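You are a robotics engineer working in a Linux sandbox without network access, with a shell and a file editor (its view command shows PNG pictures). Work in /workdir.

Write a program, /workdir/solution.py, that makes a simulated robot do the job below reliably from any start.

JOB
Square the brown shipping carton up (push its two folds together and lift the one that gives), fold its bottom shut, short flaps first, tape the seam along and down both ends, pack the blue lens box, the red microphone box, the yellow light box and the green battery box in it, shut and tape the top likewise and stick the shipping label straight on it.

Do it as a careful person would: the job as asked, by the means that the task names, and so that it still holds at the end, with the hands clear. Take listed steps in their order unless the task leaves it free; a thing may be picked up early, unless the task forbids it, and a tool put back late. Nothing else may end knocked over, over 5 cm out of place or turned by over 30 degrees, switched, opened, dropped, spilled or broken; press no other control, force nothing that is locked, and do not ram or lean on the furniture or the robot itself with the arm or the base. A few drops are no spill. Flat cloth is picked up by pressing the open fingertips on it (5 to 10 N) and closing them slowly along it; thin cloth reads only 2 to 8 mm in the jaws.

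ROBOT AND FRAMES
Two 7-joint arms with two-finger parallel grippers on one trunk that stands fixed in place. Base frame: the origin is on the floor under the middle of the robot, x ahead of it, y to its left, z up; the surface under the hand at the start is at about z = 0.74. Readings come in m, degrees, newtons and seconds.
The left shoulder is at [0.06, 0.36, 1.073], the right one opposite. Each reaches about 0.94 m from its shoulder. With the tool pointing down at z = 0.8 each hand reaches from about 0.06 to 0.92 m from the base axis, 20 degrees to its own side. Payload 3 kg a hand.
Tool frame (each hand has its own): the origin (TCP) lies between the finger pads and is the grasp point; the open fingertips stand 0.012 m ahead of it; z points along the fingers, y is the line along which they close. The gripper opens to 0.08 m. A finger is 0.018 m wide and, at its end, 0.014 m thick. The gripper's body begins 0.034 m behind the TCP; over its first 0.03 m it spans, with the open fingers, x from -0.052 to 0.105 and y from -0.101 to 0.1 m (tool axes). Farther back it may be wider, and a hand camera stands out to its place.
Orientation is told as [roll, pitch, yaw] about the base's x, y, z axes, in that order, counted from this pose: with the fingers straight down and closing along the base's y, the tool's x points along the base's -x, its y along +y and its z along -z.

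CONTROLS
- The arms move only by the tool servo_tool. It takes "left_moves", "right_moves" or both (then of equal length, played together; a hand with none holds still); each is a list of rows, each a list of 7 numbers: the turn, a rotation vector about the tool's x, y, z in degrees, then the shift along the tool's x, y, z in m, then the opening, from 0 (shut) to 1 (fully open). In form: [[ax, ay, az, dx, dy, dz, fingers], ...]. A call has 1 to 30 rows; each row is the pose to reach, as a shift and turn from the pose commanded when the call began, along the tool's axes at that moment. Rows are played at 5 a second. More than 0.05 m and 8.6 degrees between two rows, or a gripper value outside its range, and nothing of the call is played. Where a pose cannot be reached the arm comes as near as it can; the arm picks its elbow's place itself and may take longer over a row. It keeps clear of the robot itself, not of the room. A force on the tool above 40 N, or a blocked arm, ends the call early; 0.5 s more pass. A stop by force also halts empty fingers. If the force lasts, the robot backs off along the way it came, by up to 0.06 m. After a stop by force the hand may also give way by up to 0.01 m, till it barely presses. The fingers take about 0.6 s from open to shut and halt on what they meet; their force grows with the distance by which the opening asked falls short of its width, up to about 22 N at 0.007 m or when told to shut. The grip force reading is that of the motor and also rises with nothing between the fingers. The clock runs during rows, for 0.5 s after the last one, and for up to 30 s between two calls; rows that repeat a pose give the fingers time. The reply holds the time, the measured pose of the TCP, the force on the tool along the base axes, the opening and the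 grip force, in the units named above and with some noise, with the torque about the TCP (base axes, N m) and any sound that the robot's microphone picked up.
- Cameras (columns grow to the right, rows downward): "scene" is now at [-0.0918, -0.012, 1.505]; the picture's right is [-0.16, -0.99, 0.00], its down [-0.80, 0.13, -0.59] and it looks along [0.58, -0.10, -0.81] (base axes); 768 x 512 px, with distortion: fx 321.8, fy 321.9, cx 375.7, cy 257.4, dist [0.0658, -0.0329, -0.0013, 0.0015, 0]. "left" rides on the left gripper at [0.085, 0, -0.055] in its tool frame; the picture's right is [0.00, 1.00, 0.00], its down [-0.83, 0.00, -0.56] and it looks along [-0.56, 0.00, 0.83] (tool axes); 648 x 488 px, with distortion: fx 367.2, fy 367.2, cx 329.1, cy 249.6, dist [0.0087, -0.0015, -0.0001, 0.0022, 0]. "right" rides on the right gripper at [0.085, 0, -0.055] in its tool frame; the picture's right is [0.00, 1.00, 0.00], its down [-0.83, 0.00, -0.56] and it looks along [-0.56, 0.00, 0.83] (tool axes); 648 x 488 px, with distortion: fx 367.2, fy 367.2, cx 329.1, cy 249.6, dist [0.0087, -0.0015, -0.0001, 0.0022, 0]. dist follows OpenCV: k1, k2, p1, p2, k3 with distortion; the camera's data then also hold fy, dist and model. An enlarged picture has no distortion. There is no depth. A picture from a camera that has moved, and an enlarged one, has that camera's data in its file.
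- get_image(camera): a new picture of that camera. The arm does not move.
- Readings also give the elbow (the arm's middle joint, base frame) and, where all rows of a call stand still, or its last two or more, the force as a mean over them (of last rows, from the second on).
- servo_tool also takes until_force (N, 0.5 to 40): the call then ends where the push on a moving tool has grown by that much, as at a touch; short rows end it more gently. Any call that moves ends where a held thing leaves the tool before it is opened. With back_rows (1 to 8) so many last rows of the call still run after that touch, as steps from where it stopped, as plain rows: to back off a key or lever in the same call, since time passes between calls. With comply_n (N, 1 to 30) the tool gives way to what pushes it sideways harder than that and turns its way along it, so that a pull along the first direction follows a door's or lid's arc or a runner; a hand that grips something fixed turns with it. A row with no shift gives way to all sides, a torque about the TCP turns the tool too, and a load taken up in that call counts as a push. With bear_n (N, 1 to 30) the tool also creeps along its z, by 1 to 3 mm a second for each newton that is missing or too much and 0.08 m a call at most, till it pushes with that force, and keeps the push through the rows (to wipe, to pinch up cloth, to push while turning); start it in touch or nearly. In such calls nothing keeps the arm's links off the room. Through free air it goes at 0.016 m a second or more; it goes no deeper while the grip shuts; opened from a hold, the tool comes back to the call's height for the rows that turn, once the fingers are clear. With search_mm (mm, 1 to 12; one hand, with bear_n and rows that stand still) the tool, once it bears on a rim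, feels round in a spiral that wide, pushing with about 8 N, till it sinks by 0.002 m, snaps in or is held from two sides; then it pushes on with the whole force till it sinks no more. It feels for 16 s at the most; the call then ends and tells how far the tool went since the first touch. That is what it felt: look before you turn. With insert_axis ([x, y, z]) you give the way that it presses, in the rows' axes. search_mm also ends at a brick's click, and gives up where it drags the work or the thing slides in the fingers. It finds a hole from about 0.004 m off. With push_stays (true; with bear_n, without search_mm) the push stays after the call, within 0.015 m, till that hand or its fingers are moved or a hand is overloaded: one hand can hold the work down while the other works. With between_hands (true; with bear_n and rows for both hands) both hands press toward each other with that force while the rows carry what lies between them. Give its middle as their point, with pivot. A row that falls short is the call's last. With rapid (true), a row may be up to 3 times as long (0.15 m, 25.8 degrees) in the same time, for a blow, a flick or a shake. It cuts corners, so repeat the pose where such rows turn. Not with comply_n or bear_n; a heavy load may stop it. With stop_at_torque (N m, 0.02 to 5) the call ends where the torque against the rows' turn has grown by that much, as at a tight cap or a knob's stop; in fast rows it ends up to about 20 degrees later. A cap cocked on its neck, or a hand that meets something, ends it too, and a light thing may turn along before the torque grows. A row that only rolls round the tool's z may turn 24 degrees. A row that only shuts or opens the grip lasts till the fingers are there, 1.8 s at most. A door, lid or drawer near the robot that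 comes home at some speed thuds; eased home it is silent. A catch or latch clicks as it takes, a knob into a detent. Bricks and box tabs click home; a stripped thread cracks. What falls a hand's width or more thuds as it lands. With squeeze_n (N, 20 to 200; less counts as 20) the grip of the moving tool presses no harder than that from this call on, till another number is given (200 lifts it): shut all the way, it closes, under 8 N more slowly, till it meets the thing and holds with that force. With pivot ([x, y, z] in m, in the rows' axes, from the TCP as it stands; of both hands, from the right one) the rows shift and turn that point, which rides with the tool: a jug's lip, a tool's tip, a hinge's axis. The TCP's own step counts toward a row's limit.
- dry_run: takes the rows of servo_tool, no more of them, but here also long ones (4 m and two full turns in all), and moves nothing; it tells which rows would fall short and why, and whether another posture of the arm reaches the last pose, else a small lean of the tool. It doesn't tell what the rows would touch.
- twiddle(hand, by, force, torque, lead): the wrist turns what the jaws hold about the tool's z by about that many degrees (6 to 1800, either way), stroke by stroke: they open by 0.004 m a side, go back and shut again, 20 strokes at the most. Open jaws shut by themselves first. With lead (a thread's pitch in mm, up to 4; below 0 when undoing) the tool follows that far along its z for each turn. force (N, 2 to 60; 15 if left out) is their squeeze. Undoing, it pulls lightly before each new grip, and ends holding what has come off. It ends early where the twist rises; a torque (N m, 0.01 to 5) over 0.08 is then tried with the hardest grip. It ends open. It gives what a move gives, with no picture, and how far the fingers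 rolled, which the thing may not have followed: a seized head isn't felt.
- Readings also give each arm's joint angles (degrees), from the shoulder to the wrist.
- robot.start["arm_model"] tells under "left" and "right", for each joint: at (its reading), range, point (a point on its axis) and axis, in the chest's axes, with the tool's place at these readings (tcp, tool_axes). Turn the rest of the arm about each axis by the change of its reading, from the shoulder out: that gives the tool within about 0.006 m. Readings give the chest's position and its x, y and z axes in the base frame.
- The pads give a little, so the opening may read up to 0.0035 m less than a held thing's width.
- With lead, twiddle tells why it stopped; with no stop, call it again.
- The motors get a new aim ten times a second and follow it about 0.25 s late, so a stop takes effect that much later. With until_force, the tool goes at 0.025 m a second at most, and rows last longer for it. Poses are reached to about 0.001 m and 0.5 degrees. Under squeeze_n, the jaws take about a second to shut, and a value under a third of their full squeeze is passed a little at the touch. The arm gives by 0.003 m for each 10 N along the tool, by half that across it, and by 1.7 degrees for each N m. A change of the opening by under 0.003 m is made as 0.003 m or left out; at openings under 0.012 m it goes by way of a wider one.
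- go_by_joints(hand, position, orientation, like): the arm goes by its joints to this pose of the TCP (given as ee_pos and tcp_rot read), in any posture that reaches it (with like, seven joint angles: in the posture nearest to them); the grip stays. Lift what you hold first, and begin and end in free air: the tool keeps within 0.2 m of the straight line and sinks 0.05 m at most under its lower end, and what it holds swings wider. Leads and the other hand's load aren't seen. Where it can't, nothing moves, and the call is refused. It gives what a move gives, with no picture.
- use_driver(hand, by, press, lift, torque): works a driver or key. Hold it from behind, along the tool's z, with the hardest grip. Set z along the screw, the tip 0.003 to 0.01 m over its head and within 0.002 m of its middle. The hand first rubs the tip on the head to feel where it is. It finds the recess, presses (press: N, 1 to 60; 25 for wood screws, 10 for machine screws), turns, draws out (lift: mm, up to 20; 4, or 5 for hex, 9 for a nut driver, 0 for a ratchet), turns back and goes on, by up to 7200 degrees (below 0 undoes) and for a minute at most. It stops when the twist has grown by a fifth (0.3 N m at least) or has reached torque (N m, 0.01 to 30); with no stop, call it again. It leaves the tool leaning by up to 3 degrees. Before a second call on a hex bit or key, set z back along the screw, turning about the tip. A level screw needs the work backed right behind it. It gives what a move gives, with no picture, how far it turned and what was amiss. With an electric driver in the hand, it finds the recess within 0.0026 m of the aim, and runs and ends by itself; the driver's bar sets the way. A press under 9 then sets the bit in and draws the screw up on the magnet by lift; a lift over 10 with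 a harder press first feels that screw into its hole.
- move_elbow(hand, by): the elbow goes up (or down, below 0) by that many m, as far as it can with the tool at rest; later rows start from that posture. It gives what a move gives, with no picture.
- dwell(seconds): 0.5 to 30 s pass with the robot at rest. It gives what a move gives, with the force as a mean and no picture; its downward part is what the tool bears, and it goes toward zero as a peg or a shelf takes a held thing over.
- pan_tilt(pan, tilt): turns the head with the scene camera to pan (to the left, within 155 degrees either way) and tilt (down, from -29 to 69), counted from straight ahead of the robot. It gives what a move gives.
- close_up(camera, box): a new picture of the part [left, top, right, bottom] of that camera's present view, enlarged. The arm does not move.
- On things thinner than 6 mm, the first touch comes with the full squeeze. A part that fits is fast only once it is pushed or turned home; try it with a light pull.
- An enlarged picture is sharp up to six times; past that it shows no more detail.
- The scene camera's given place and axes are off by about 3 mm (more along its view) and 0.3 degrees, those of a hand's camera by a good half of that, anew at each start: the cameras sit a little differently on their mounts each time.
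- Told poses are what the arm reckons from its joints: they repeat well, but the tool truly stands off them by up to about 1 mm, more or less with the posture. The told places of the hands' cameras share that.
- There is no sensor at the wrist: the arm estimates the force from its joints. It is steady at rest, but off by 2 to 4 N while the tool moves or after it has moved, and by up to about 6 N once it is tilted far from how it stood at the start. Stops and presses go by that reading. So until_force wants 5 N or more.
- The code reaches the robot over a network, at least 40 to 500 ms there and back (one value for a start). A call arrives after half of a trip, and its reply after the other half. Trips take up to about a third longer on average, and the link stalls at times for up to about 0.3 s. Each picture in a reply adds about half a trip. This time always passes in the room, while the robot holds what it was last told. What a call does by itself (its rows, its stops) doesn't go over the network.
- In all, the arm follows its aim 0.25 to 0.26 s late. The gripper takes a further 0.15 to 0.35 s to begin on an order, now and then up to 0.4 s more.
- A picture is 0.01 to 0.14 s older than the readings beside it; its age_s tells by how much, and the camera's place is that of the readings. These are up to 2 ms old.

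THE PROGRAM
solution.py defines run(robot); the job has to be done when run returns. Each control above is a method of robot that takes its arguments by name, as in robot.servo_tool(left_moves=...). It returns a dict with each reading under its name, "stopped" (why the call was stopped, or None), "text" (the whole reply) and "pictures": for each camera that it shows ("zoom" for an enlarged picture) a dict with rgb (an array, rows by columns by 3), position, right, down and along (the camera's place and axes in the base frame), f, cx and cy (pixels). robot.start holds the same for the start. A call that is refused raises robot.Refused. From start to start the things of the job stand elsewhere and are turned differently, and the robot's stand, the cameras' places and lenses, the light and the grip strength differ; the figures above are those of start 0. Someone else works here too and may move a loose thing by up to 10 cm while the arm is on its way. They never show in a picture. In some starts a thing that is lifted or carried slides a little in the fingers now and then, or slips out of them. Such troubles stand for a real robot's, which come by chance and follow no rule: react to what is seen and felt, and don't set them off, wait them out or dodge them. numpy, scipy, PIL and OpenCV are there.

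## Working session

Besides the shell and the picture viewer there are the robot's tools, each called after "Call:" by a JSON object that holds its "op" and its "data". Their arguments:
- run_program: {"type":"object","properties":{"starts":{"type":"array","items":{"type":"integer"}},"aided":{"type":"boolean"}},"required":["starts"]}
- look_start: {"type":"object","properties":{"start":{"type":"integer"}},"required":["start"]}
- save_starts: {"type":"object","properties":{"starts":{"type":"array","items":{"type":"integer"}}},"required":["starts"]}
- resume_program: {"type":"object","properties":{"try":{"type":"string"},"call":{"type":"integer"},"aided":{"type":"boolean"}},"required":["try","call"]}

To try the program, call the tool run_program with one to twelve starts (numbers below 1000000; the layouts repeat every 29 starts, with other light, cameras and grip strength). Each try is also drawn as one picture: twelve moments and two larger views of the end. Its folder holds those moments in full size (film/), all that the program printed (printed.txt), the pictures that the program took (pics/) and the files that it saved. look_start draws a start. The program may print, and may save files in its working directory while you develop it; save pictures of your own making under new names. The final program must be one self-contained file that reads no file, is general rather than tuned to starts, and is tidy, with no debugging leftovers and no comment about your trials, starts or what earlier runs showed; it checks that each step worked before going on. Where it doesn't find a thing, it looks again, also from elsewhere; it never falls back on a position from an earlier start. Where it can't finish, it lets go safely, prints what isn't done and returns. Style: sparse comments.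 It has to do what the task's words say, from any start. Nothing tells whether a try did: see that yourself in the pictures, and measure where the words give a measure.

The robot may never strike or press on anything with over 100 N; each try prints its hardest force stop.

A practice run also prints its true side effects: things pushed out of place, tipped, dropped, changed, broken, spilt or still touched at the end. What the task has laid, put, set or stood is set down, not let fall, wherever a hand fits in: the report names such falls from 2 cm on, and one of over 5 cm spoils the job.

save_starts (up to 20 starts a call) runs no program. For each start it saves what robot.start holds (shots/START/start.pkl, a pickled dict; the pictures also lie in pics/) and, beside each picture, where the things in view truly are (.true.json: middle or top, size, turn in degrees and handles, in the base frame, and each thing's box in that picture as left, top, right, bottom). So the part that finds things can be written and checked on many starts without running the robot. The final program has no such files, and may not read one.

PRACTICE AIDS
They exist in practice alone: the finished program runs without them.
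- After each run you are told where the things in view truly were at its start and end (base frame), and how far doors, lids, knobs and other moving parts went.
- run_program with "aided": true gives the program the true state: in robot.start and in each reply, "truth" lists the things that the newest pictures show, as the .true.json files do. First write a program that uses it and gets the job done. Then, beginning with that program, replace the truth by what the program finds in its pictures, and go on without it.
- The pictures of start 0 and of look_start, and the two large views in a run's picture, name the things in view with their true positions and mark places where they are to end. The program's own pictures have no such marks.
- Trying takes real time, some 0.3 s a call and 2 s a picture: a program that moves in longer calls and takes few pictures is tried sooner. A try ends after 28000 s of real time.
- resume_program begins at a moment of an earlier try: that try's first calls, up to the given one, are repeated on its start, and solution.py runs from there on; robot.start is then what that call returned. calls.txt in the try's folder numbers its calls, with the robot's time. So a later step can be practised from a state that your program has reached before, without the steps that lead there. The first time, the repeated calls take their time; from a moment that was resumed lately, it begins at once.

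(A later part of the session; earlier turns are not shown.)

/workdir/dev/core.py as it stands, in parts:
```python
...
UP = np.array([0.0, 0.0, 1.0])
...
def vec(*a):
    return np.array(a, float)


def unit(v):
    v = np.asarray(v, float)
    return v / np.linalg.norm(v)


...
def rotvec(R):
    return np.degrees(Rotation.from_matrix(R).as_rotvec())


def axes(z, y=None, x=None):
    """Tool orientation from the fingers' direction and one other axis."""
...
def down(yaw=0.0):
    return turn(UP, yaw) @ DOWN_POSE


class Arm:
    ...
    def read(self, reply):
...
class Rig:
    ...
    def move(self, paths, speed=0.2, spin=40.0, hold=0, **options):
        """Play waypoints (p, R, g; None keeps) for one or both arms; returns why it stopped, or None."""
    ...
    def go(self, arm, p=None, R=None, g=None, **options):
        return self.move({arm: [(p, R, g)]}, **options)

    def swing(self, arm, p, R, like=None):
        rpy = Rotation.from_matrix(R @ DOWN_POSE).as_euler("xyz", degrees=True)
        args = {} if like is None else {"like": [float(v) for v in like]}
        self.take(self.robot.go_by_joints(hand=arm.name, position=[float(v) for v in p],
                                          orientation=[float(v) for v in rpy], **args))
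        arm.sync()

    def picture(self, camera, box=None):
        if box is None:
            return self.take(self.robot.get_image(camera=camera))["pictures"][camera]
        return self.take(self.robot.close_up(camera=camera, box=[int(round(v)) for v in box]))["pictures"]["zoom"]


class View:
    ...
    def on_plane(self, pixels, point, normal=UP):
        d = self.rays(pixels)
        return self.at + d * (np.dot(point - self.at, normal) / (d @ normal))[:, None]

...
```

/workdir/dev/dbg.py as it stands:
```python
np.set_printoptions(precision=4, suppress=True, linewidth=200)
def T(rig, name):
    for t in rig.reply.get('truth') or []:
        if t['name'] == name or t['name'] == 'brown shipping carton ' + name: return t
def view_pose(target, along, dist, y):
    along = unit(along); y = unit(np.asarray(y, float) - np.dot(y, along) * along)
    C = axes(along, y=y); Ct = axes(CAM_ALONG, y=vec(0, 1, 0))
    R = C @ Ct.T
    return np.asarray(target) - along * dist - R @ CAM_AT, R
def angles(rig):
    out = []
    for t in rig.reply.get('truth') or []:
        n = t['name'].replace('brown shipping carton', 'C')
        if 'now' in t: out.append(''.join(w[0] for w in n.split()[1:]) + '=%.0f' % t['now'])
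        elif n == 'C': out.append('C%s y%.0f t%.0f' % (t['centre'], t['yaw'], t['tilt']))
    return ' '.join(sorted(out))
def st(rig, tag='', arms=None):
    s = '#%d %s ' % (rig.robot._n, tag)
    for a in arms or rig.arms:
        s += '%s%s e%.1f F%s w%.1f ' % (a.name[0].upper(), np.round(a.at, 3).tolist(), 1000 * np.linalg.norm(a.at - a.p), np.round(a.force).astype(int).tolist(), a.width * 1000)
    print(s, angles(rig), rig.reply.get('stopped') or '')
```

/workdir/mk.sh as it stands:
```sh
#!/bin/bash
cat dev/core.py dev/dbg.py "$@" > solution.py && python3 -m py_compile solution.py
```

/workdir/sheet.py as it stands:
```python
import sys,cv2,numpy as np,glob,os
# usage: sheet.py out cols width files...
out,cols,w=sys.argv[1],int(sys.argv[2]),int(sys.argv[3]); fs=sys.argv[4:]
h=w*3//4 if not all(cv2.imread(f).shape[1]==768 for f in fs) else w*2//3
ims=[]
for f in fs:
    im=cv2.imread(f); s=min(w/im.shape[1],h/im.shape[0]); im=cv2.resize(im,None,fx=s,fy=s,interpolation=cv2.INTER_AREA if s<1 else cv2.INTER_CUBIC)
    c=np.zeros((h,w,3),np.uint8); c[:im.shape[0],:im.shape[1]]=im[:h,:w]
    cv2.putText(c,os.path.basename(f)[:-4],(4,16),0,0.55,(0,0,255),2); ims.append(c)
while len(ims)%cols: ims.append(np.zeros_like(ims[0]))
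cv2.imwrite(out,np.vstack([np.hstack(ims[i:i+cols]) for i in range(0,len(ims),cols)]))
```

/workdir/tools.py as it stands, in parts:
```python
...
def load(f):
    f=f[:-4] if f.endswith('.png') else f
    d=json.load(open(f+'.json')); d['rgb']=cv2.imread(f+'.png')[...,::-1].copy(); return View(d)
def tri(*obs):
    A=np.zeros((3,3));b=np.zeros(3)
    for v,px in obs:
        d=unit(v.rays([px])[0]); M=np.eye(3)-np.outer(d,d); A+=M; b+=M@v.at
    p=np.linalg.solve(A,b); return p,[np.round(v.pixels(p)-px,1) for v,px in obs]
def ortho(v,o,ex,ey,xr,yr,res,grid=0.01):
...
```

Call:
{"op": "run_program", "data": {"starts": [0], "aided": true}}

```text
start 0: the program ran to its end; ended at 43 s after 25 calls; force stops 0; side effects: none; picture: runs/006_start0/film.png
truly, at the start (base frame, m): brown shipping carton middle [0.461, 0.018, 0.742], turned -109.0 degrees; blue lens box middle [0.522, 0.321, 0.766], turned -88.0 degrees; brown shipping carton inside top [0.419, 0.032, 0.824], turned -109.0 degrees; red microphone box middle [0.493, 0.233, 0.76], turned -4.0 degrees; yellow light box middle [0.389, 0.326, 0.759], turned 1.0 degrees; green battery box middle [0.37, 0.237, 0.758], turned -7.0 degrees; shipping label middle [0.492, -0.463, 0.825], turned -92.0 degrees; brown shipping carton back top flap middle [0.497, -0.163, 0.752], turned to -0.2 degrees (shut 90.0, open 0.0); brown shipping carton back wall middle [0.41, -0.133, 0.751], turned to 178.0 degrees (shut 90.0, open 0.0); brown shipping carton front top flap middle [0.548, -0.011, 0.742], turned to 0.0 degrees (shut 90.0, open 0.0); brown shipping carton left top flap middle [0.554, 0.019, 0.749], turned to 0.0 degrees (shut 90.0, open 0.0); brown shipping carton left wall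 middle [0.471, 0.047, 0.748], turned to 2.0 degrees (shut 90.0, open 0.0); brown shipping carton back bottom flap middle [0.324, -0.104, 0.751], turned to 0.0 degrees (shut 90.0, open 0.0); brown shipping carton front bottom flap middle [0.375, 0.047, 0.742], turned to 0.0 degrees (shut 90.0, open 0.0); brown shipping carton left bottom flap middle [0.388, 0.075, 0.748], turned to 0.0 degrees (shut 90.0, open 0.0); shallow goods tray middle [0.443, 0.281, 0.747], turned -92.0 degrees
truly, at the end (base frame, m): brown shipping carton middle [0.461, 0.018, 0.742], turned -109.0 degrees; blue lens box middle [0.522, 0.321, 0.766], turned -88.0 degrees; brown shipping carton inside top [0.419, 0.032, 0.824], turned -109.0 degrees; red microphone box middle [0.493, 0.233, 0.76], turned -4.0 degrees; yellow light box middle [0.389, 0.326, 0.759], turned 1.0 degrees; green battery box middle [0.37, 0.237, 0.758], turned -7.0 degrees; shipping label middle [0.492, -0.463, 0.825], turned -92.0 degrees; label feeder middle [0.518, -0.464, 0.787], turned -92.0 degrees; packing tool board middle [0.434, -0.399, 0.745], turned -92.0 degrees; red tape gun middle [0.435, -0.337, 0.779], turned -2.0 degrees; brown shipping carton right top flap middle [0.483, -0.19, 0.745], turned to -0.0 degrees (shut 90.0, open 0.0); brown shipping carton right wall middle [0.4, -0.162, 0.745], turned to 2.0 degrees (shut 90.0, open 0.0); brown shipping carton back top flap middle [0.497, -0.163, 0.752], turned to -0.2 degrees (shut 90.0, open 0.0); brown shipping carton back wall middle [0.41, -0.133, 0.751], turned to 178.0 degrees (shut 90.0, open 0.0)
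truly, parts that move: brown shipping carton back top flap turns from 90 (shut) to 0 (open) degrees: -0.2 at the start, -0.2 to -0.2 on the way, -0.2 at the end; brown shipping carton back wall turns from 90 (shut) to 0 (open) degrees: 178 at the start, 178 to 178 on the way, 178 at the end; brown shipping carton front top flap turns from 90 (shut) to 0 (open) degrees: 0 at the start, 0 to 0 on the way, 0 at the end; brown shipping carton left top flap turns from 90 (shut) to 0 (open) degrees: 0 at the start, 0 to 0 on the way, 0 at the end; brown shipping carton left wall turns from 90 (shut) to 0 (open) degrees: 2 at the start, 2 to 2 on the way, 2 at the end; brown shipping carton back bottom flap turns from 90 (shut) to 0 (open) degrees: 0 at the start, 0 to 0 on the way, 0 at the end; brown shipping carton front bottom flap turns from 90 (shut) to 0 (open) degrees: 0 at the start, 0 to 0 on the way, 0 at the end; brown shipping carton left bottom flap turns from 90 (shut) to 0 (open) degrees: 0 at the start, 0 to 0 on the way, 0 at the end
#6  R[0.604, -0.375, 0.907] e0.6 F[-1, -1, 5] w80.1  C[0.461, 0.018, 0.742] y-109 t0 bbf=0 btf=-0 bw=178 ftf=0 ltf=0 
#10  R[0.499, -0.33, 0.906] e0.7 F[-1, 0, 4] w80.1  C[0.461, 0.018, 0.742] y-109 t0 bbf=0 btf=-0 bw=178 ftf=0 rtf=-0 rw=2 
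#14  R[0.379, -0.352, 0.896] e0.8 F[0, 0, 4] w80.1  C[0.461, 0.018, 0.742] y-109 t0 bbf=0 btf=-0 bw=178 fbf=0 ftf=0 rw=2 
#18  R[0.604, -0.305, 0.891] e0.8 F[1, 0, 2] w80.1  C[0.461, 0.018, 0.742] y-109 t0 bbf=0 btf=-0 bw=178 ftf=0 ltf=0 
#22  R[0.369, -0.229, 0.899] e1.2 F[0, 0, 2] w80.1  C[0.461, 0.018, 0.742] y-109 t0 bbf=0 btf=-0 bw=178 fbf=0 ftf=0 lw=2 
#26  R[0.38, -0.544, 0.929] e1.4 F[0, 0, 1] w80.1  C[0.461, 0.018, 0.742] y-109 t0 btf=-0 bw=178
```

```bash
cd /workdir; ls runs/006_start0/pics/*zoom.png; python3 sheet.py v/b.png 2 648 runs/006_start0/pics/*zoom.png
```

```text
runs/006_start0/pics/006_zoom.png
runs/006_start0/pics/011_zoom.png
runs/006_start0/pics/016_zoom.png
runs/006_start0/pics/021_zoom.png
runs/006_start0/pics/026_zoom.png
runs/006_start0/pics/031_zoom.png
```

View /workdir/v/b.png

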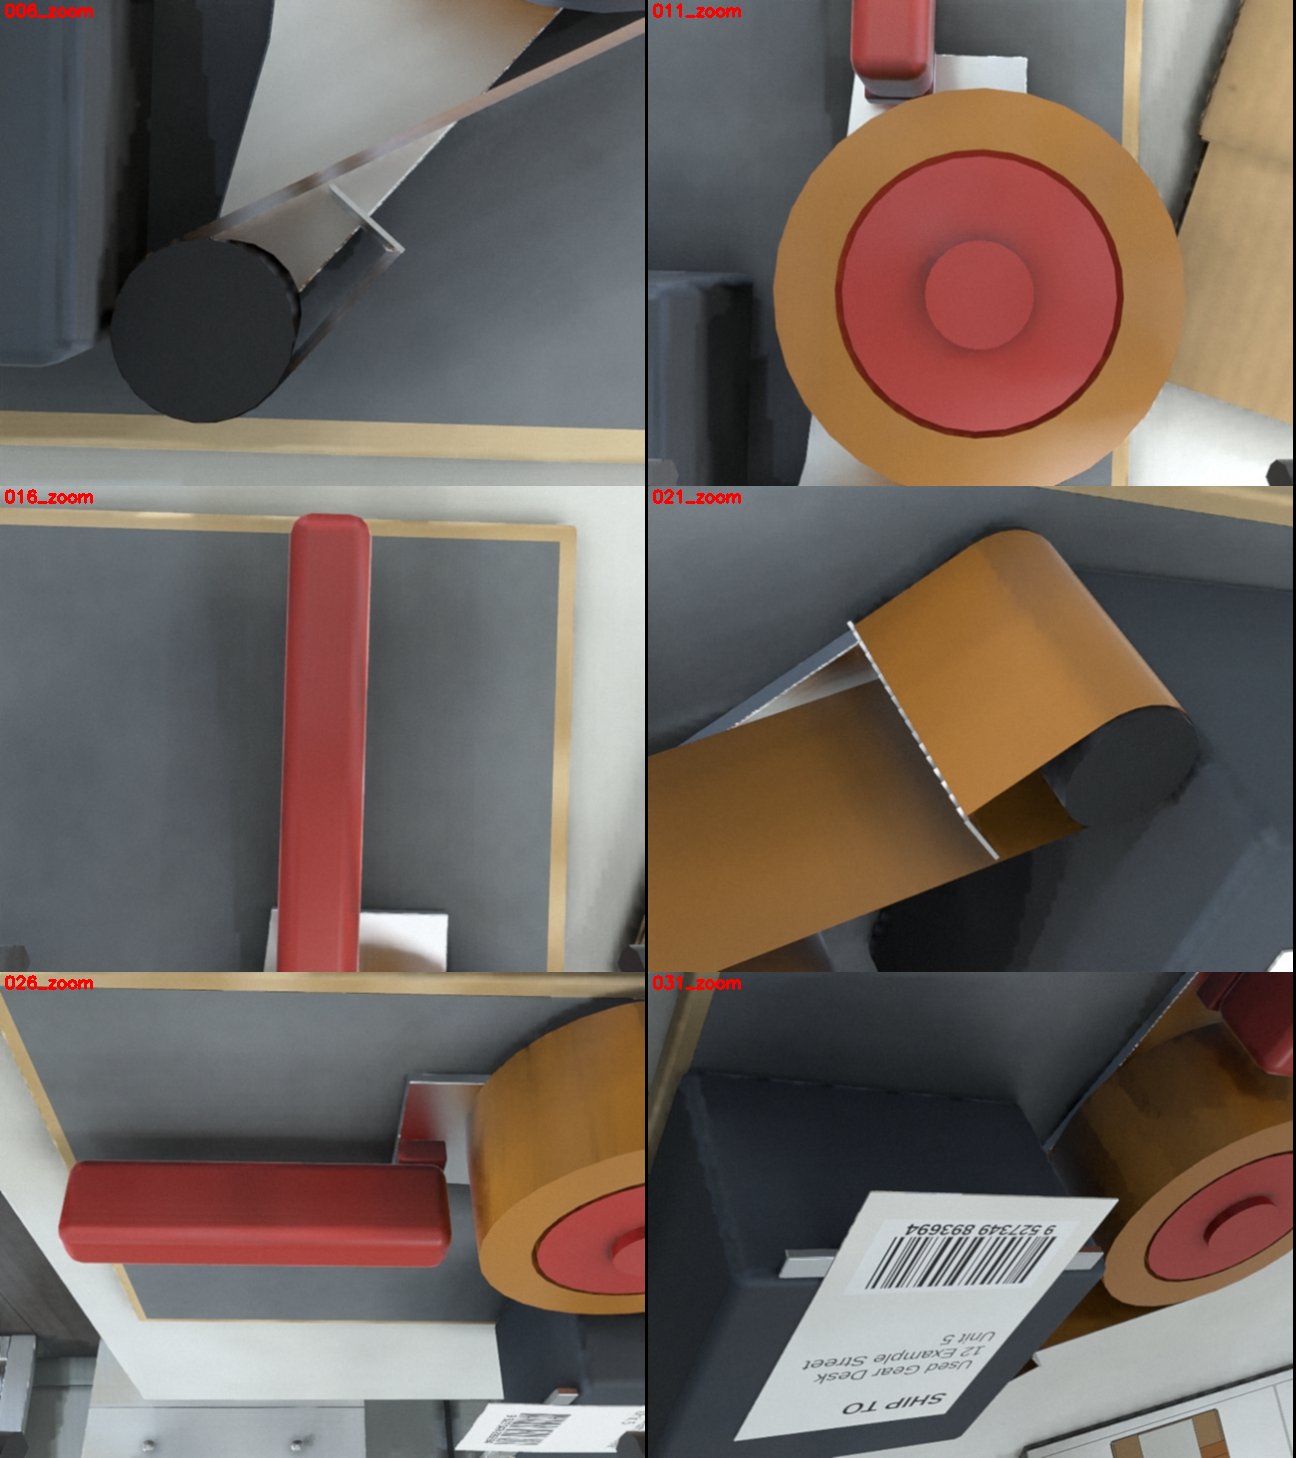

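```bash
cd /workdir; cat > m1.py <<'EOF'
from tools import *
d='runs/006_start0/pics/'
v6,v11,v16,v21,v26,v31=[load(d+'%03d_zoom'%i) for i in (6,11,16,21,26,31)]
print(v6.rgb.shape,v21.rgb.shape,v26.rgb.shape)
s=lambda v,x,y: np.array([x,y])*v.rgb.shape[1]/648.
print('roller top',tri((v6,s(v6,205,331)),(v21,s(v21,1127-648,768-486))))
print('blade tip top',tri((v6,s(v6,402,250)),(v21,s(v21,966-648,820-486))))
print('blade root top',tri((v6,s(v6,331,186)),(v21,s(v21,997-648,857-486))))
print('hub top',v11.on_plane([s(v11,979-648,294)],vec(0,0,0.808)))
print('roll edges',v11.on_plane([s(v11,775-648,294),s(v11,1185-648,294),s(v11,836-648,294),s(v11,842-648,294),s(v11,1117-648,294),s(v11,925-648,294),s(v11,1034-648,294)],vec(0,0,0.803)))
for z in (0.790,0.794):
  print('handle',z,v16.on_plane([s(v16,290,540-486),s(v16,371,540-486),s(v16,278,960-486),s(v16,360,960-486),s(v16,330,515-486)],vec(0,0,z)),v11.on_plane([s(v11,893-648,92)],vec(0,0,z)))
print('label',v31.on_plane([s(v31,868-648,1191-972),s(v31,1118-648,1199-972),s(v31,733-648,1440-972),s(v31,783-648,1277-972),s(v31,786-648,1257-972)],vec(0,0,0.825)))
print('handle side',v26.on_plane([s(v26,250,1162-972),s(v26,250,1232-972)],vec(0,-0.341,0),vec(0.03,1,0)),v26.on_plane([s(v26,250,1266-972)],vec(0.0,-0.360,0),vec(0,1,0)))
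EOF
python3 m1.py
```

```text
(488, 648, 3) (488, 648, 3) (488, 648, 3)
roller top (array([ 0.576 , -0.3894,  0.8064]), [array([ 4.3, -4.5]), array([ 4.5, -2.5])])
blade tip top (array([ 0.5654, -0.3637,  0.8059]), [array([ 4. , -3.8]), array([ 4. , -2.6])])
blade root top (array([ 0.5571, -0.373 ,  0.8062]), [array([ 4.2, -3.9]), array([ 4. , -2.5])])
hub top [[ 0.473  -0.3278  0.808 ]]
roll edges [[ 0.4735 -0.3815  0.803 ]
 [ 0.4732 -0.2734  0.803 ]
 [ 0.4735 -0.3655  0.803 ]
 [ 0.4735 -0.3639  0.803 ]
 [ 0.4732 -0.2914  0.803 ]
 [ 0.4734 -0.342   0.803 ]
 [ 0.4733 -0.3133  0.803 ]]
handle 0.79 [[ 0.2892 -0.3608  0.79  ]
 [ 0.2891 -0.3391  0.79  ]
 [ 0.4019 -0.3636  0.79  ]
 [ 0.4018 -0.3416  0.79  ]
 [ 0.2825 -0.3501  0.79  ]] [[ 0.4175 -0.352   0.79  ]]
handle 0.794 [[ 0.2902 -0.3606  0.794 ]
 [ 0.2902 -0.3393  0.794 ]
 [ 0.4006 -0.3633  0.794 ]
 [ 0.4005 -0.3418  0.794 ]
 [ 0.2836 -0.3501  0.794 ]] [[ 0.4184 -0.3516  0.794 ]]
label [[ 0.4359 -0.4994  0.825 ]
 [ 0.4382 -0.4222  0.825 ]
 [ 0.5527 -0.5015  0.825 ]
 [ 0.468  -0.5103  0.825 ]
 [ 0.4599 -0.5119  0.825 ]]
handle side [[ 0.3426 -0.3513  0.7583]
 [ 0.344  -0.3513  0.7875]] [[ 0.3437 -0.36    0.7961]]
```

```bash
cd /workdir
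cat > dev/e1.py <<'EOF'
def run(robot):
    rig = Rig(robot); L, R = rig.arms
    rig.move({R: [(vec(0.5,-0.15,1.05),down(0),0.0)], L: [(vec(0.5,0.4,1.1),)]})
    g = vec(0.48,-0.15,1.11)
    p, Rm = view_pose(g, (0,-1,0), 0.42, (-1,0,0))
    rig.swing(L, p, Rm); rig.picture('left',[194,120,464,380]); st(rig)
    rig.go(R, R=down(90)); rig.picture('left',[194,120,464,380]); st(rig)
    rig.go(R, g=1.0, hold=4); rig.picture('left',[194,120,464,380]); st(rig)
EOF
./mk.sh dev/e1.py
```

```text
(no output)
```

Call:
{"op": "run_program", "data": {"starts": [0]}}

```text
start 0: the program crashed; ended at 2 s after 2 calls; force stops 0; side effects: none; picture: runs/007_start0/film.png
truly, at the start (base frame, m): brown shipping carton middle [0.461, 0.018, 0.742], turned -109.0 degrees; blue lens box middle [0.522, 0.321, 0.766], turned -88.0 degrees; brown shipping carton inside top [0.419, 0.032, 0.824], turned -109.0 degrees; red microphone box middle [0.493, 0.233, 0.76], turned -4.0 degrees; yellow light box middle [0.389, 0.326, 0.759], turned 1.0 degrees; green battery box middle [0.37, 0.237, 0.758], turned -7.0 degrees; shipping label middle [0.492, -0.463, 0.825], turned -92.0 degrees; brown shipping carton back top flap middle [0.497, -0.163, 0.752], turned to -0.2 degrees (shut 90.0, open 0.0); brown shipping carton back wall middle [0.41, -0.133, 0.751], turned to 178.0 degrees (shut 90.0, open 0.0); brown shipping carton front top flap middle [0.548, -0.011, 0.742], turned to 0.0 degrees (shut 90.0, open 0.0); brown shipping carton left top flap middle [0.554, 0.019, 0.749], turned to 0.0 degrees (shut 90.0, open 0.0); brown shipping carton left wall middle [0.471, 0.047, 0.748], turned to 2.0 degrees (shut 90.0, open 0.0); brown shipping carton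 back bottom flap middle [0.324, -0.104, 0.751], turned to 0.0 degrees (shut 90.0, open 0.0); brown shipping carton front bottom flap middle [0.375, 0.047, 0.742], turned to 0.0 degrees (shut 90.0, open 0.0); brown shipping carton left bottom flap middle [0.388, 0.075, 0.748], turned to 0.0 degrees (shut 90.0, open 0.0); shallow goods tray middle [0.443, 0.281, 0.747], turned -92.0 degrees
truly, at the end (base frame, m): brown shipping carton middle [0.461, 0.018, 0.742], turned -109.0 degrees; blue lens box middle [0.522, 0.321, 0.766], turned -88.0 degrees; brown shipping carton inside top [0.419, 0.032, 0.824], turned -109.0 degrees; red microphone box middle [0.493, 0.233, 0.76], turned -4.0 degrees; yellow light box middle [0.389, 0.326, 0.759], turned 1.0 degrees; green battery box middle [0.37, 0.237, 0.758], turned -7.0 degrees; shipping label middle [0.492, -0.463, 0.825], turned -92.0 degrees; brown shipping carton back top flap middle [0.497, -0.163, 0.752], turned to -0.2 degrees (shut 90.0, open 0.0); brown shipping carton back wall middle [0.41, -0.133, 0.751], turned to 178.0 degrees (shut 90.0, open 0.0); red tape gun middle [0.435, -0.337, 0.779], turned -2.0 degrees; brown shipping carton front top flap middle [0.548, -0.011, 0.742], turned to 0.0 degrees (shut 90.0, open 0.0); brown shipping carton back bottom flap middle [0.324, -0.104, 0.751], turned to 0.0 degrees (shut 90.0, open 0.0); brown shipping carton left top flap middle [0.554, 0.019, 0.749], turned to 0.0 degrees (shut 90.0, open 0.0); brown shipping carton left wall middle [0.471, 0.047, 0.748], turned to 2.0 degrees (shut 90.0, open 0.0); shallow goods tray middle [0.443, 0.281, 0.747], turned -92.0 degrees; brown shipping carton front bottom flap middle [0.375, 0.047, 0.742], turned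 to 0.0 degrees (shut 90.0, open 0.0)
truly, parts that move: brown shipping carton back top flap turns from 90 (shut) to 0 (open) degrees: -0.2 at the start, -0.2 to -0.2 on the way, -0.2 at the end; brown shipping carton back wall turns from 90 (shut) to 0 (open) degrees: 178 at the start, 178 to 178 on the way, 178 at the end; brown shipping carton front top flap turns from 90 (shut) to 0 (open) degrees: 0 at the start, 0 to 0 on the way, 0 at the end; brown shipping carton left top flap turns from 90 (shut) to 0 (open) degrees: 0 at the start, 0 to 0 on the way, 0 at the end; brown shipping carton left wall turns from 90 (shut) to 0 (open) degrees: 2 at the start, 2 to 2 on the way, 2 at the end; brown shipping carton back bottom flap turns from 90 (shut) to 0 (open) degrees: 0 at the start, 0 to 0 on the way, 0 at the end; brown shipping carton front bottom flap turns from 90 (shut) to 0 (open) degrees: 0 at the start, 0 to 0 on the way, 0 at the end; brown shipping carton left bottom flap turns from 90 (shut) to 0 (open) degrees: 0 at the start, 0 to 0 on the way, 0 at the end
Traceback (most recent call last):
  File "solution.py", line 199, in run
    rig.swing(L, p, Rm); rig.picture('left',[194,120,464,380]); st(rig)
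    ~~~~~~~~~^^^^^^^^^^
  File "solution.py", line 131, in swing
    self.take(self.robot.go_by_joints(hand=arm.name, position=[float(v) for v in p],
              ~~~~~~~~~~~~~~~~~~~~~~~^^^^^^^^^^^^^^^^^^^^^^^^^^^^^^^^^^^^^^^^^^^^^^^
Refused: it found no way there; nothing moved
```

```bash
cd /workdir; cat > dev/kin.py <<'EOF'


class Chain:
    """Kinematics of one arm, from the model given at the start."""

    def __init__(self, model, chest, chest_axes):
        C = np.array(chest_axes, float).T
        self.q0 = np.array(model["at"], float)
        self.low, self.high = np.array(model["range"], float).T
        self.point = np.array(model["point"]) @ C.T + chest
        self.axis = np.array([unit(a) for a in model["axis"]]) @ C.T
        self.tcp = C @ np.array(model["tcp"]) + chest
        self.tool = Rotation.from_matrix(C @ np.array(model["tool_axes"]).T).as_matrix()

    def forward(self, q):
        R, t = np.eye(3), np.zeros(3)
        points, spins = np.zeros((7, 3)), np.zeros((7, 3))
        steps = Rotation.from_rotvec(self.axis * np.radians(q - self.q0)[:, None]).as_matrix()
        for i in range(7):
            points[i], spins[i] = R @ self.point[i] + t, R @ self.axis[i]
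            R = R @ steps[i]
            t = points[i] - R @ self.point[i]
        return R @ self.tcp + t, R @ self.tool, points, spins

    def solve(self, p, R, q, steps=60, ease=0.0):
        """Joint angles near q for a pose, or None; ease draws them toward the middle of their ranges."""
        q = np.array(q, float)
        middle, half = (self.low + self.high) / 2, (self.high - self.low) / 2
        for i in range(steps):
            at, rot, points, spins = self.forward(q)
            error = np.concatenate([p - at, 0.3 * np.radians(rotvec(R @ rot.T))])
            near = np.linalg.norm(error) < 3e-4
            if near and (not ease or i >= steps // 2):
                return q
            J = np.vstack([np.cross(spins, at - points).T, 0.3 * spins.T])
            inverse = J.T @ np.linalg.inv(J @ J.T + 1e-4 * np.eye(6))
            dq = inverse @ error
            if ease and i < steps // 2:
                dq -= ease * (np.eye(7) - inverse @ J) @ ((q - middle) / half) ** 5
            q = np.clip(q + np.degrees(dq) * min(1.0, 0.4 / max(np.abs(dq).max(), 1e-9)), self.low + 1, self.high - 1)
        return None

    def margin(self, q):
        return float(np.minimum(q - self.low, self.high - q).min())
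EOF
cat >> tools.py <<'EOF'
exec(open('/workdir/dev/kin.py').read())
import pickle
def chains(i=0):
    d=pickle.load(open(f'/workdir/shots/{i}/start.pkl','rb'))
    return {n:Chain(d['arm_model'][n],np.array(d['chest position']),d['chest axes']) for n in ('left','right')}
EOF
cat > m1.py <<'EOF'
from tools import *
C=chains()
p,R,pts,_=C['right'].forward(np.array([10.8, -24.7, -21.1, 123.5, -8.7, 79.9, -7.1])); print(p,R,pts)
p,R,pts,_=C['left'].forward(np.zeros(7)); print(p,R,pts,_)
p,R,pts,_=C['right'].forward(np.zeros(7)); print(p,R,pts,_)
EOF
python3 m1.py
sed -i 's/dev\/core.py dev\/dbg.py/dev\/core.py dev\/kin.py dev\/dbg.py/' mk.sh
cat > dev/e1.py <<'EOF'
def run(robot):
    rig = Rig(robot); L, R = rig.arms
    rig.move({R: [(vec(0.5,-0.15,1.05),down(0),0.0)], L: [(vec(0.5,0.4,1.1),)]})
    g = vec(0.48,-0.15,1.11)
    p, Rm = view_pose(g, (0,-1,0), 0.42, (1,0,0))
    rig.swing(L, p, Rm); rig.picture('left',[194,120,464,380]); st(rig)
    rig.go(R, R=down(90)); rig.picture('left',[194,120,464,380]); st(rig)
    rig.go(R, g=1.0, hold=4); rig.picture('left',[194,120,464,380]); st(rig)
EOF
./mk.sh dev/e1.py
```

```text
[ 0.48   -0.471   1.1976] [[-1.     -0.0026 -0.0007]
 [-0.0026  1.      0.0018]
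 [ 0.0007  0.0018 -1.    ]] [[ 0.0602 -0.36    1.0729]
 [ 0.0602 -0.36    1.0729]
 [-0.0694 -0.3848  1.36  ]
 [ 0.0048 -0.4009  1.3921]
 [ 0.3928 -0.4607  1.4047]
 [ 0.3928 -0.4607  1.4047]
 [ 0.4801 -0.4712  1.2976]]
[-0.0281  0.36    1.9799] [[ 1.     -0.0007 -0.0001]
 [ 0.0007  1.     -0.    ]
 [ 0.0001  0.      1.    ]] [[ 0.06    0.36    1.0729]
 [ 0.06    0.36    1.0729]
 [ 0.0599  0.36    1.3889]
 [ 0.1425  0.3601  1.3889]
 [ 0.0599  0.36    1.7728]
 [ 0.0599  0.36    1.7728]
 [-0.0281  0.36    1.8799]] [[ 0.      0.     -1.    ]
 [-0.0005  1.      0.    ]
 [-0.      0.     -1.    ]
 [-0.0006  1.      0.    ]
 [ 0.      0.     -1.    ]
 [-0.0005  1.     -0.    ]
 [ 0.0001  0.     -1.    ]]
[-0.0279 -0.36    1.9798] [[ 1.     -0.0003 -0.0001]
 [ 0.0003  1.      0.0001]
 [ 0.0001 -0.0001  1.    ]] [[ 0.0602 -0.36    1.0729]
 [ 0.0602 -0.36    1.0729]
 [ 0.0602 -0.36    1.3889]
 [ 0.1427 -0.36    1.3889]
 [ 0.0602 -0.3599  1.7728]
 [ 0.0602 -0.3599  1.7728]
 [-0.0279 -0.36    1.8798]] [[ 0.      0.      1.    ]
 [-0.0005  1.      0.    ]
 [-0.0001  0.      1.    ]
 [-0.0003  1.      0.    ]
 [-0.0001 -0.      1.    ]
 [-0.0003  1.     -0.    ]
 [-0.0001  0.0001  1.    ]]
```

Call:
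{"op": "run_program", "data": {"starts": [0], "aided": true}}

```text
start 0: the program ran to its end; ended at 10 s after 7 calls; force stops 0; side effects: none; picture: runs/008_start0/film.png
truly, at the start (base frame, m): brown shipping carton middle [0.461, 0.018, 0.742], turned -109.0 degrees; blue lens box middle [0.522, 0.321, 0.766], turned -88.0 degrees; brown shipping carton inside top [0.419, 0.032, 0.824], turned -109.0 degrees; red microphone box middle [0.493, 0.233, 0.76], turned -4.0 degrees; yellow light box middle [0.389, 0.326, 0.759], turned 1.0 degrees; green battery box middle [0.37, 0.237, 0.758], turned -7.0 degrees; shipping label middle [0.492, -0.463, 0.825], turned -92.0 degrees; brown shipping carton back top flap middle [0.497, -0.163, 0.752], turned to -0.2 degrees (shut 90.0, open 0.0); brown shipping carton back wall middle [0.41, -0.133, 0.751], turned to 178.0 degrees (shut 90.0, open 0.0); brown shipping carton front top flap middle [0.548, -0.011, 0.742], turned to 0.0 degrees (shut 90.0, open 0.0); brown shipping carton left top flap middle [0.554, 0.019, 0.749], turned to 0.0 degrees (shut 90.0, open 0.0); brown shipping carton left wall middle [0.471, 0.047, 0.748], turned to 2.0 degrees (shut 90.0, open 0.0); brown shipping carton back bottom flap middle [0.324, -0.104, 0.751], turned to 0.0 degrees (shut 90.0, open 0.0); brown shipping carton front bottom flap middle [0.375, 0.047, 0.742], turned to 0.0 degrees (shut 90.0, open 0.0); brown shipping carton left bottom flap middle [0.388, 0.075, 0.748], turned to 0.0 degrees (shut 90.0, open 0.0); shallow goods tray middle [0.443, 0.281, 0.747], turned -92.0 degrees
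truly, at the end (base frame, m): brown shipping carton middle [0.461, 0.018, 0.742], turned -109.0 degrees; blue lens box middle [0.522, 0.321, 0.766], turned -88.0 degrees; brown shipping carton inside top [0.419, 0.032, 0.824], turned -109.0 degrees; red microphone box middle [0.493, 0.233, 0.76], turned -4.0 degrees; yellow light box middle [0.389, 0.326, 0.759], turned 1.0 degrees; green battery box middle [0.37, 0.237, 0.758], turned -7.0 degrees; shipping label middle [0.492, -0.463, 0.825], turned -92.0 degrees; brown shipping carton back top flap middle [0.497, -0.163, 0.752], turned to -0.2 degrees (shut 90.0, open 0.0); brown shipping carton back wall middle [0.41, -0.133, 0.751], turned to 178.0 degrees (shut 90.0, open 0.0); red tape gun middle [0.435, -0.337, 0.779], turned -2.0 degrees; brown shipping carton front top flap middle [0.548, -0.011, 0.742], turned to 0.0 degrees (shut 90.0, open 0.0); brown shipping carton left top flap middle [0.554, 0.019, 0.749], turned to 0.0 degrees (shut 90.0, open 0.0); brown shipping carton back bottom flap middle [0.324, -0.104, 0.751], turned to 0.0 degrees (shut 90.0, open 0.0); brown shipping carton left wall middle [0.471, 0.047, 0.748], turned to 2.0 degrees (shut 90.0, open 0.0); brown shipping carton front bottom flap middle [0.375, 0.047, 0.742], turned to 0.0 degrees (shut 90.0, open 0.0); brown shipping carton left bottom flap middle [0.388, 0.075, 0.748], turned to 0.0 degrees (shut 90.0, open 0.0)
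truly, parts that move: brown shipping carton back top flap turns from 90 (shut) to 0 (open) degrees: -0.2 at the start, -0.2 to -0.2 on the way, -0.2 at the end; brown shipping carton back wall turns from 90 (shut) to 0 (open) degrees: 178 at the start, 178 to 178 on the way, 178 at the end; brown shipping carton front top flap turns from 90 (shut) to 0 (open) degrees: 0 at the start, 0 to 0 on the way, 0 at the end; brown shipping carton left top flap turns from 90 (shut) to 0 (open) degrees: 0 at the start, 0 to 0 on the way, 0 at the end; brown shipping carton left wall turns from 90 (shut) to 0 (open) degrees: 2 at the start, 2 to 2 on the way, 2 at the end; brown shipping carton back bottom flap turns from 90 (shut) to 0 (open) degrees: 0 at the start, 0 to 0 on the way, 0 at the end; brown shipping carton front bottom flap turns from 90 (shut) to 0 (open) degrees: 0 at the start, 0 to 0 on the way, 0 at the end; brown shipping carton left bottom flap turns from 90 (shut) to 0 (open) degrees: 0 at the start, 0 to 0 on the way, 0 at the end
#4  L[0.48, 0.176, 1.15] e0.0 F[-1, 2, 4] w80.1 R[0.5, -0.151, 1.05] e0.8 F[-1, 1, 2] w0.0  C[0.461, 0.018, 0.742] y-109 t0 bbf=0 btf=-0 bw=178 fbf=0 ftf=0 lbf=0 ltf=0 lw=2 
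#6  L[0.48, 0.176, 1.15] e0.4 F[-2, 2, 4] w80.1 R[0.5, -0.15, 1.05] e0.4 F[-2, -1, 2] w0.0  C[0.461, 0.018, 0.742] y-109 t0 bbf=0 btf=-0 bw=178 fbf=0 ftf=0 lbf=0 ltf=0 lw=2 
#8  L[0.48, 0.176, 1.15] e0.3 F[-2, 2, 4] w80.1 R[0.5, -0.15, 1.05] e0.4 F[-2, 0, 2] w80.1  C[0.461, 0.018, 0.742] y-109 t0 bbf=0 btf=-0 bw=178 fbf=0 ftf=0 lbf=0 ltf=0 lw=2
```

```bash
cd /workdir; cat > m1.py <<'EOF'
from tools import *
import glob
fs=sorted(glob.glob('runs/008_start0/pics/*zoom.png'))
o=vec(0.5,-0.15,1.05)
ims=[ortho(load(f),o,(-1,0,0),(0,0,1),(-0.12,0.12),(-0.025,0.19),0.0005,0.02) for f in fs]
cv2.imwrite('v/a.png',np.hstack(ims))
EOF
python3 m1.py
```

```text
(no output)
```

View /workdir/v/a.png

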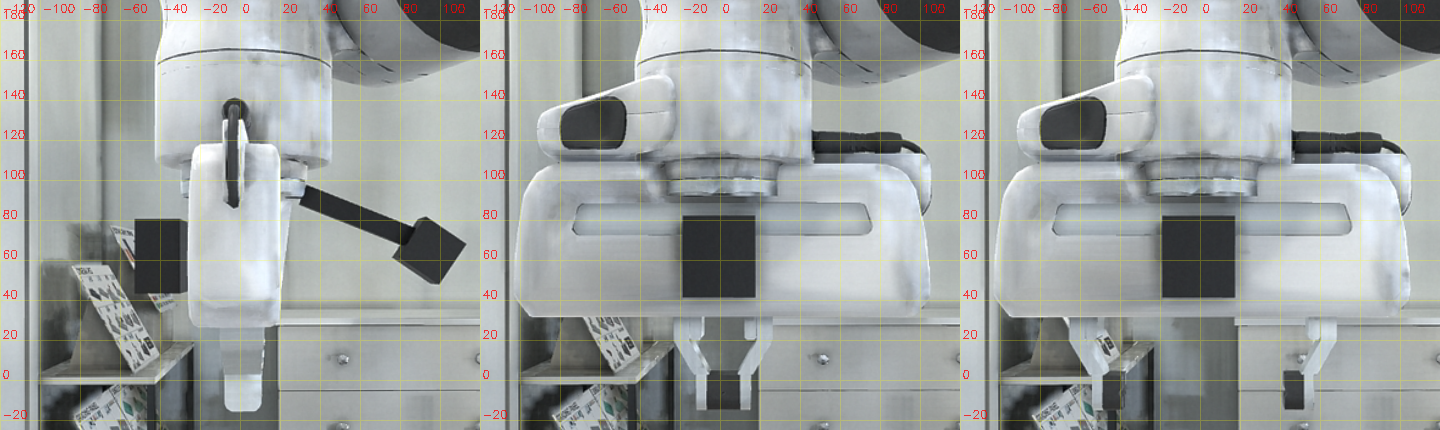

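```bash
cd /workdir
cat > dev/e2.py <<'EOF'
def run(robot):
    rig = Rig(robot); L, R = rig.arms
    t = T(rig, 'brown shipping carton'); c = vec(*t['centre'][:2], 0.74); a = math.radians(t['yaw'])
    ex, ey = vec(math.cos(a), math.sin(a), 0), vec(-math.sin(a), math.cos(a), 0)
    P = lambda s, z, y=0: c + s * ex + z * UP + y * ey
    RL, RR = axes(-UP, x=ex), axes(-UP, x=-ex)
    rig.move({L: [(P(-0.13, 0.2), RL, 0.6)], R: [(P(0.29, 0.2), RR, 0.6)]}); st(rig)
    rig.picture('scene')
    rig.move({L: [(P(-0.13, 0.014),)], R: [(P(0.29, 0.014),)]}, speed=0.1); st(rig)
    for d in (0.008, 0.010, 0.012, 0.014, 0.016):
        rig.move({L: [(P(-0.13 + d, 0.014),)], R: [(P(0.29 - d, 0.014),)]}, speed=0.02, hold=2); st(rig, 'd%.3f' % d)
    rig.picture('scene', [250,200,500,367])
    for th in (10, 15, 20, 30):
        s, z = 0.16 * (math.cos(math.radians(th)) - 1), 0.16 * math.sin(math.radians(th - 2))
        rig.move({L: [(P(-0.13 + 0.015 - s, 0.014),)], R: [(P(0.29 - 0.015, 0.014 + z),)]}, speed=0.03, hold=2); st(rig, 'th%d' % th)
    rig.picture('scene', [250,200,500,367])
EOF
./mk.sh dev/e2.py
```

```text
(no output)
```

Call:
{"op": "run_program", "data": {"starts": [19], "aided": true}}

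```text
start 19: the program ran to its end; ended at 22 s after 14 calls; force stops 1, the hardest at 40 N; side effects: gear carton right is still touched; gear carton left is still touched; picture: runs/009_start19/film.png
truly, at the start (base frame, m): brown shipping carton middle [0.465, 0.145, 0.742], turned -90.0 degrees; blue lens box middle [0.558, 0.437, 0.766], turned -86.0 degrees; brown shipping carton inside top [0.42, 0.145, 0.823], turned -90.0 degrees; red microphone box middle [0.532, 0.349, 0.76], turned -2.0 degrees; yellow light box middle [0.425, 0.439, 0.759], turned 3.0 degrees; green battery box middle [0.408, 0.349, 0.758], turned -5.0 degrees; shipping label middle [0.55, -0.347, 0.825], turned -90.0 degrees; brown shipping carton back bottom flap middle [0.374, -0.015, 0.751], turned to 0.0 degrees (shut 90.0, open 0.0); brown shipping carton back wall middle [0.465, -0.015, 0.751], turned to 178.0 degrees (shut 90.0, open 0.0); brown shipping carton back top flap middle [0.556, -0.015, 0.751], turned to 0.0 degrees (shut 90.0, open 0.0); shallow goods tray middle [0.48, 0.395, 0.747], turned -90.0 degrees; red tape gun middle [0.49, -0.223, 0.779], turned 0.0 degrees; brown shipping carton front bottom flap middle [0.374, 0.145, 0.742], turned to 0.0 degrees (shut 90.0, open 0.0); brown shipping carton left bottom flap middle [0.378, 0.175, 0.748], turned to 0.0 degrees (shut 90.0, open 0.0); brown shipping carton left wall middle [0.465, 0.175, 0.748], turned to 2.0 degrees (shut 90.0, open 0.0); brown shipping carton front top flap middle [0.556, 0.145, 0.742], turned to 0.0 degrees (shut 90.0, open 0.0)
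truly, at the end (base frame, m): brown shipping carton middle [0.465, 0.133, 0.763], turned -90.0 degrees; blue lens box middle [0.558, 0.437, 0.766], turned -86.0 degrees; brown shipping carton inside top [0.42, 0.149, 0.844], turned -90.0 degrees; red microphone box middle [0.532, 0.349, 0.76], turned -2.0 degrees; yellow light box middle [0.425, 0.439, 0.759], turned 3.0 degrees; green battery box middle [0.408, 0.349, 0.758], turned -5.0 degrees; shipping label middle [0.55, -0.347, 0.825], turned -90.0 degrees; brown shipping carton left wall middle [0.465, 0.164, 0.764], turned to 2.1 degrees (shut 90.0, open 0.0); red tape gun middle [0.492, -0.231, 0.779], turned 3.0 degrees; brown shipping carton back wall middle [0.465, -0.022, 0.804], turned to 178.0 degrees (shut 90.0, open 0.0); brown shipping carton left bottom flap middle [0.377, 0.164, 0.764], turned to 0.0 degrees (shut 90.0, open 0.0); brown shipping carton left top flap middle [0.552, 0.164, 0.764], turned to 0.0 degrees (shut 90.0, open 0.0); brown shipping carton right bottom flap middle [0.377, -0.053, 0.804], turned to -0.0 degrees (shut 90.0, open 0.0); shallow goods tray middle [0.48, 0.395, 0.747], turned -90.0 degrees; brown shipping carton front bottom flap middle [0.373, 0.133, 0.763], turned to 0.0 degrees (shut 90.0, open 0.0); brown shipping carton front top flap middle [0.556, 0.133, 0.763], turned to 0.0 degrees (shut 90.0, open 0.0)
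truly, parts that move: brown shipping carton back bottom flap turns from 90 (shut) to 0 (open) degrees: 0 at the start, 0 to 0 on the way, 0 at the end; brown shipping carton back wall turns from 90 (shut) to 0 (open) degrees: 178 at the start, 178 to 178 on the way, 178 at the end; brown shipping carton back top flap turns from 90 (shut) to 0 (open) degrees: 0 at the start, 0 to 0 on the way, 0 at the end; brown shipping carton front bottom flap turns from 90 (shut) to 0 (open) degrees: 0 at the start, 0 to 0 on the way, 0 at the end; brown shipping carton left bottom flap turns from 90 (shut) to 0 (open) degrees: 0 at the start, 0 to 0 on the way, 0 at the end; brown shipping carton left wall turns from 90 (shut) to 0 (open) degrees: 2 at the start, 2 to 2.1 on the way, 2.1 at the end; brown shipping carton front top flap turns from 90 (shut) to 0 (open) degrees: 0 at the start, 0 to 0 on the way, 0 at the end; brown shipping carton left top flap turns from 90 (shut) to 0 (open) degrees: 0 at the start, 0 to 0 on the way, 0 at the end
#2  L[0.464, 0.275, 0.94] e1.3 F[2, -1, 2] w48.1 R[0.466, -0.146, 0.94] e1.0 F[-3, 2, 2] w48.1  C[0.465, 0.145, 0.742] y-90 t0 bbf=0 btf=0 bw=178 lbf=0 ltf=0 lw=2 
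#4  L[0.464, 0.274, 0.758] e0.0 F[2, -1, 3] w48.1 R[0.467, -0.144, 0.761] e0.0 F[-1, 2, 0] w48.1  C[0.465, 0.145, 0.742] y-90 t0 bbf=0 btf=0 bw=178 lbf=0 ltf=0 lw=2 stopped in row 10 (right hand): the force on the tool passed its limit at 40 N (the readings are from after the stop); the commanded pose is now the measured one
#5 d0.008 L[0.465, 0.267, 0.754] e0.4 F[2, 0, 3] w48.1 R[0.466, -0.136, 0.757] e3.5 F[0, 2, 8] w48.1  C[0.465, 0.145, 0.742] y-90 t0 bbf=0 btf=0 bw=178 lbf=0 ltf=0 lw=2 
#6 d0.010 L[0.465, 0.265, 0.754] e0.5 F[2, 0, 2] w48.1 R[0.466, -0.135, 0.757] e3.0 F[1, 2, 5] w48.1  C[0.465, 0.145, 0.742] y-90 t0 bbf=0 btf=0 bw=178 ftf=0 lbf=0 ltf=0 lw=2 
#7 d0.012 L[0.464, 0.263, 0.754] e0.7 F[3, 0, 2] w48.1 R[0.465, -0.133, 0.755] e1.0 F[1, 0, 2] w48.1  C[0.465, 0.145, 0.742] y-90 t0 bbf=0 btf=0 bw=178 fbf=0 lbf=0 ltf=0 lw=2 
#8 d0.014 L[0.464, 0.263, 0.754] e2.5 F[2, 5, 3] w48.1 R[0.465, -0.133, 0.755] e2.3 F[0, -4, 2] w48.1  C[0.465, 0.146, 0.742] y-90 t0 bbf=0 btf=0 bw=178 fbf=0 lbf=0 ltf=0 lw=2 
#9 d0.016 L[0.465, 0.263, 0.754] e4.3 F[2, 11, 4] w48.1 R[0.465, -0.133, 0.755] e4.2 F[0, -10, 3] w48.1  C[0.465, 0.145, 0.742] y-90 t0 bbf=0 btf=0 bw=178 fbf=0 lbf=0 ltf=0 lw=2 
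#11 th10 L[0.465, 0.261, 0.754] e3.8 F[1, 10, 3] w48.1 R[0.465, -0.134, 0.776] e4.1 F[-1, -8, 0] w48.1  C[0.465, 0.144, 0.748] y-90 t3 btf=0 bw=178 fbf=0 lbf=0 ltf=0 lw=2 rbf=-0 
#12 th15 L[0.465, 0.26, 0.754] e5.2 F[1, 13, 3] w48.1 R[0.465, -0.135, 0.79] e4.6 F[-1, -12, 1] w48.1  C[0.465, 0.142, 0.752] y-90 t5 bw=178 fbf=0 ftf=0 lbf=0 ltf=0 lw=2 rbf=-0 
#13 th20 L[0.464, 0.257, 0.754] e6.4 F[1, 16, 4] w48.1 R[0.465, -0.136, 0.803] e6.0 F[1, -14, 0] w48.1  C[0.465, 0.14, 0.756] y-90 t7 bw=178 fbf=0 ftf=0 lbf=0 ltf=0 lw=2 rbf=-0 
#14 th30 L[0.464, 0.249, 0.754] e10.7 F[1, 28, 4] w48.1 R[0.465, -0.139, 0.83] e8.9 F[1, -24, 4] w48.1  C[0.465, 0.133, 0.763] y-90 t11 bw=178 fbf=0 ftf=0 lbf=0 ltf=0 lw=2 rbf=-0
```

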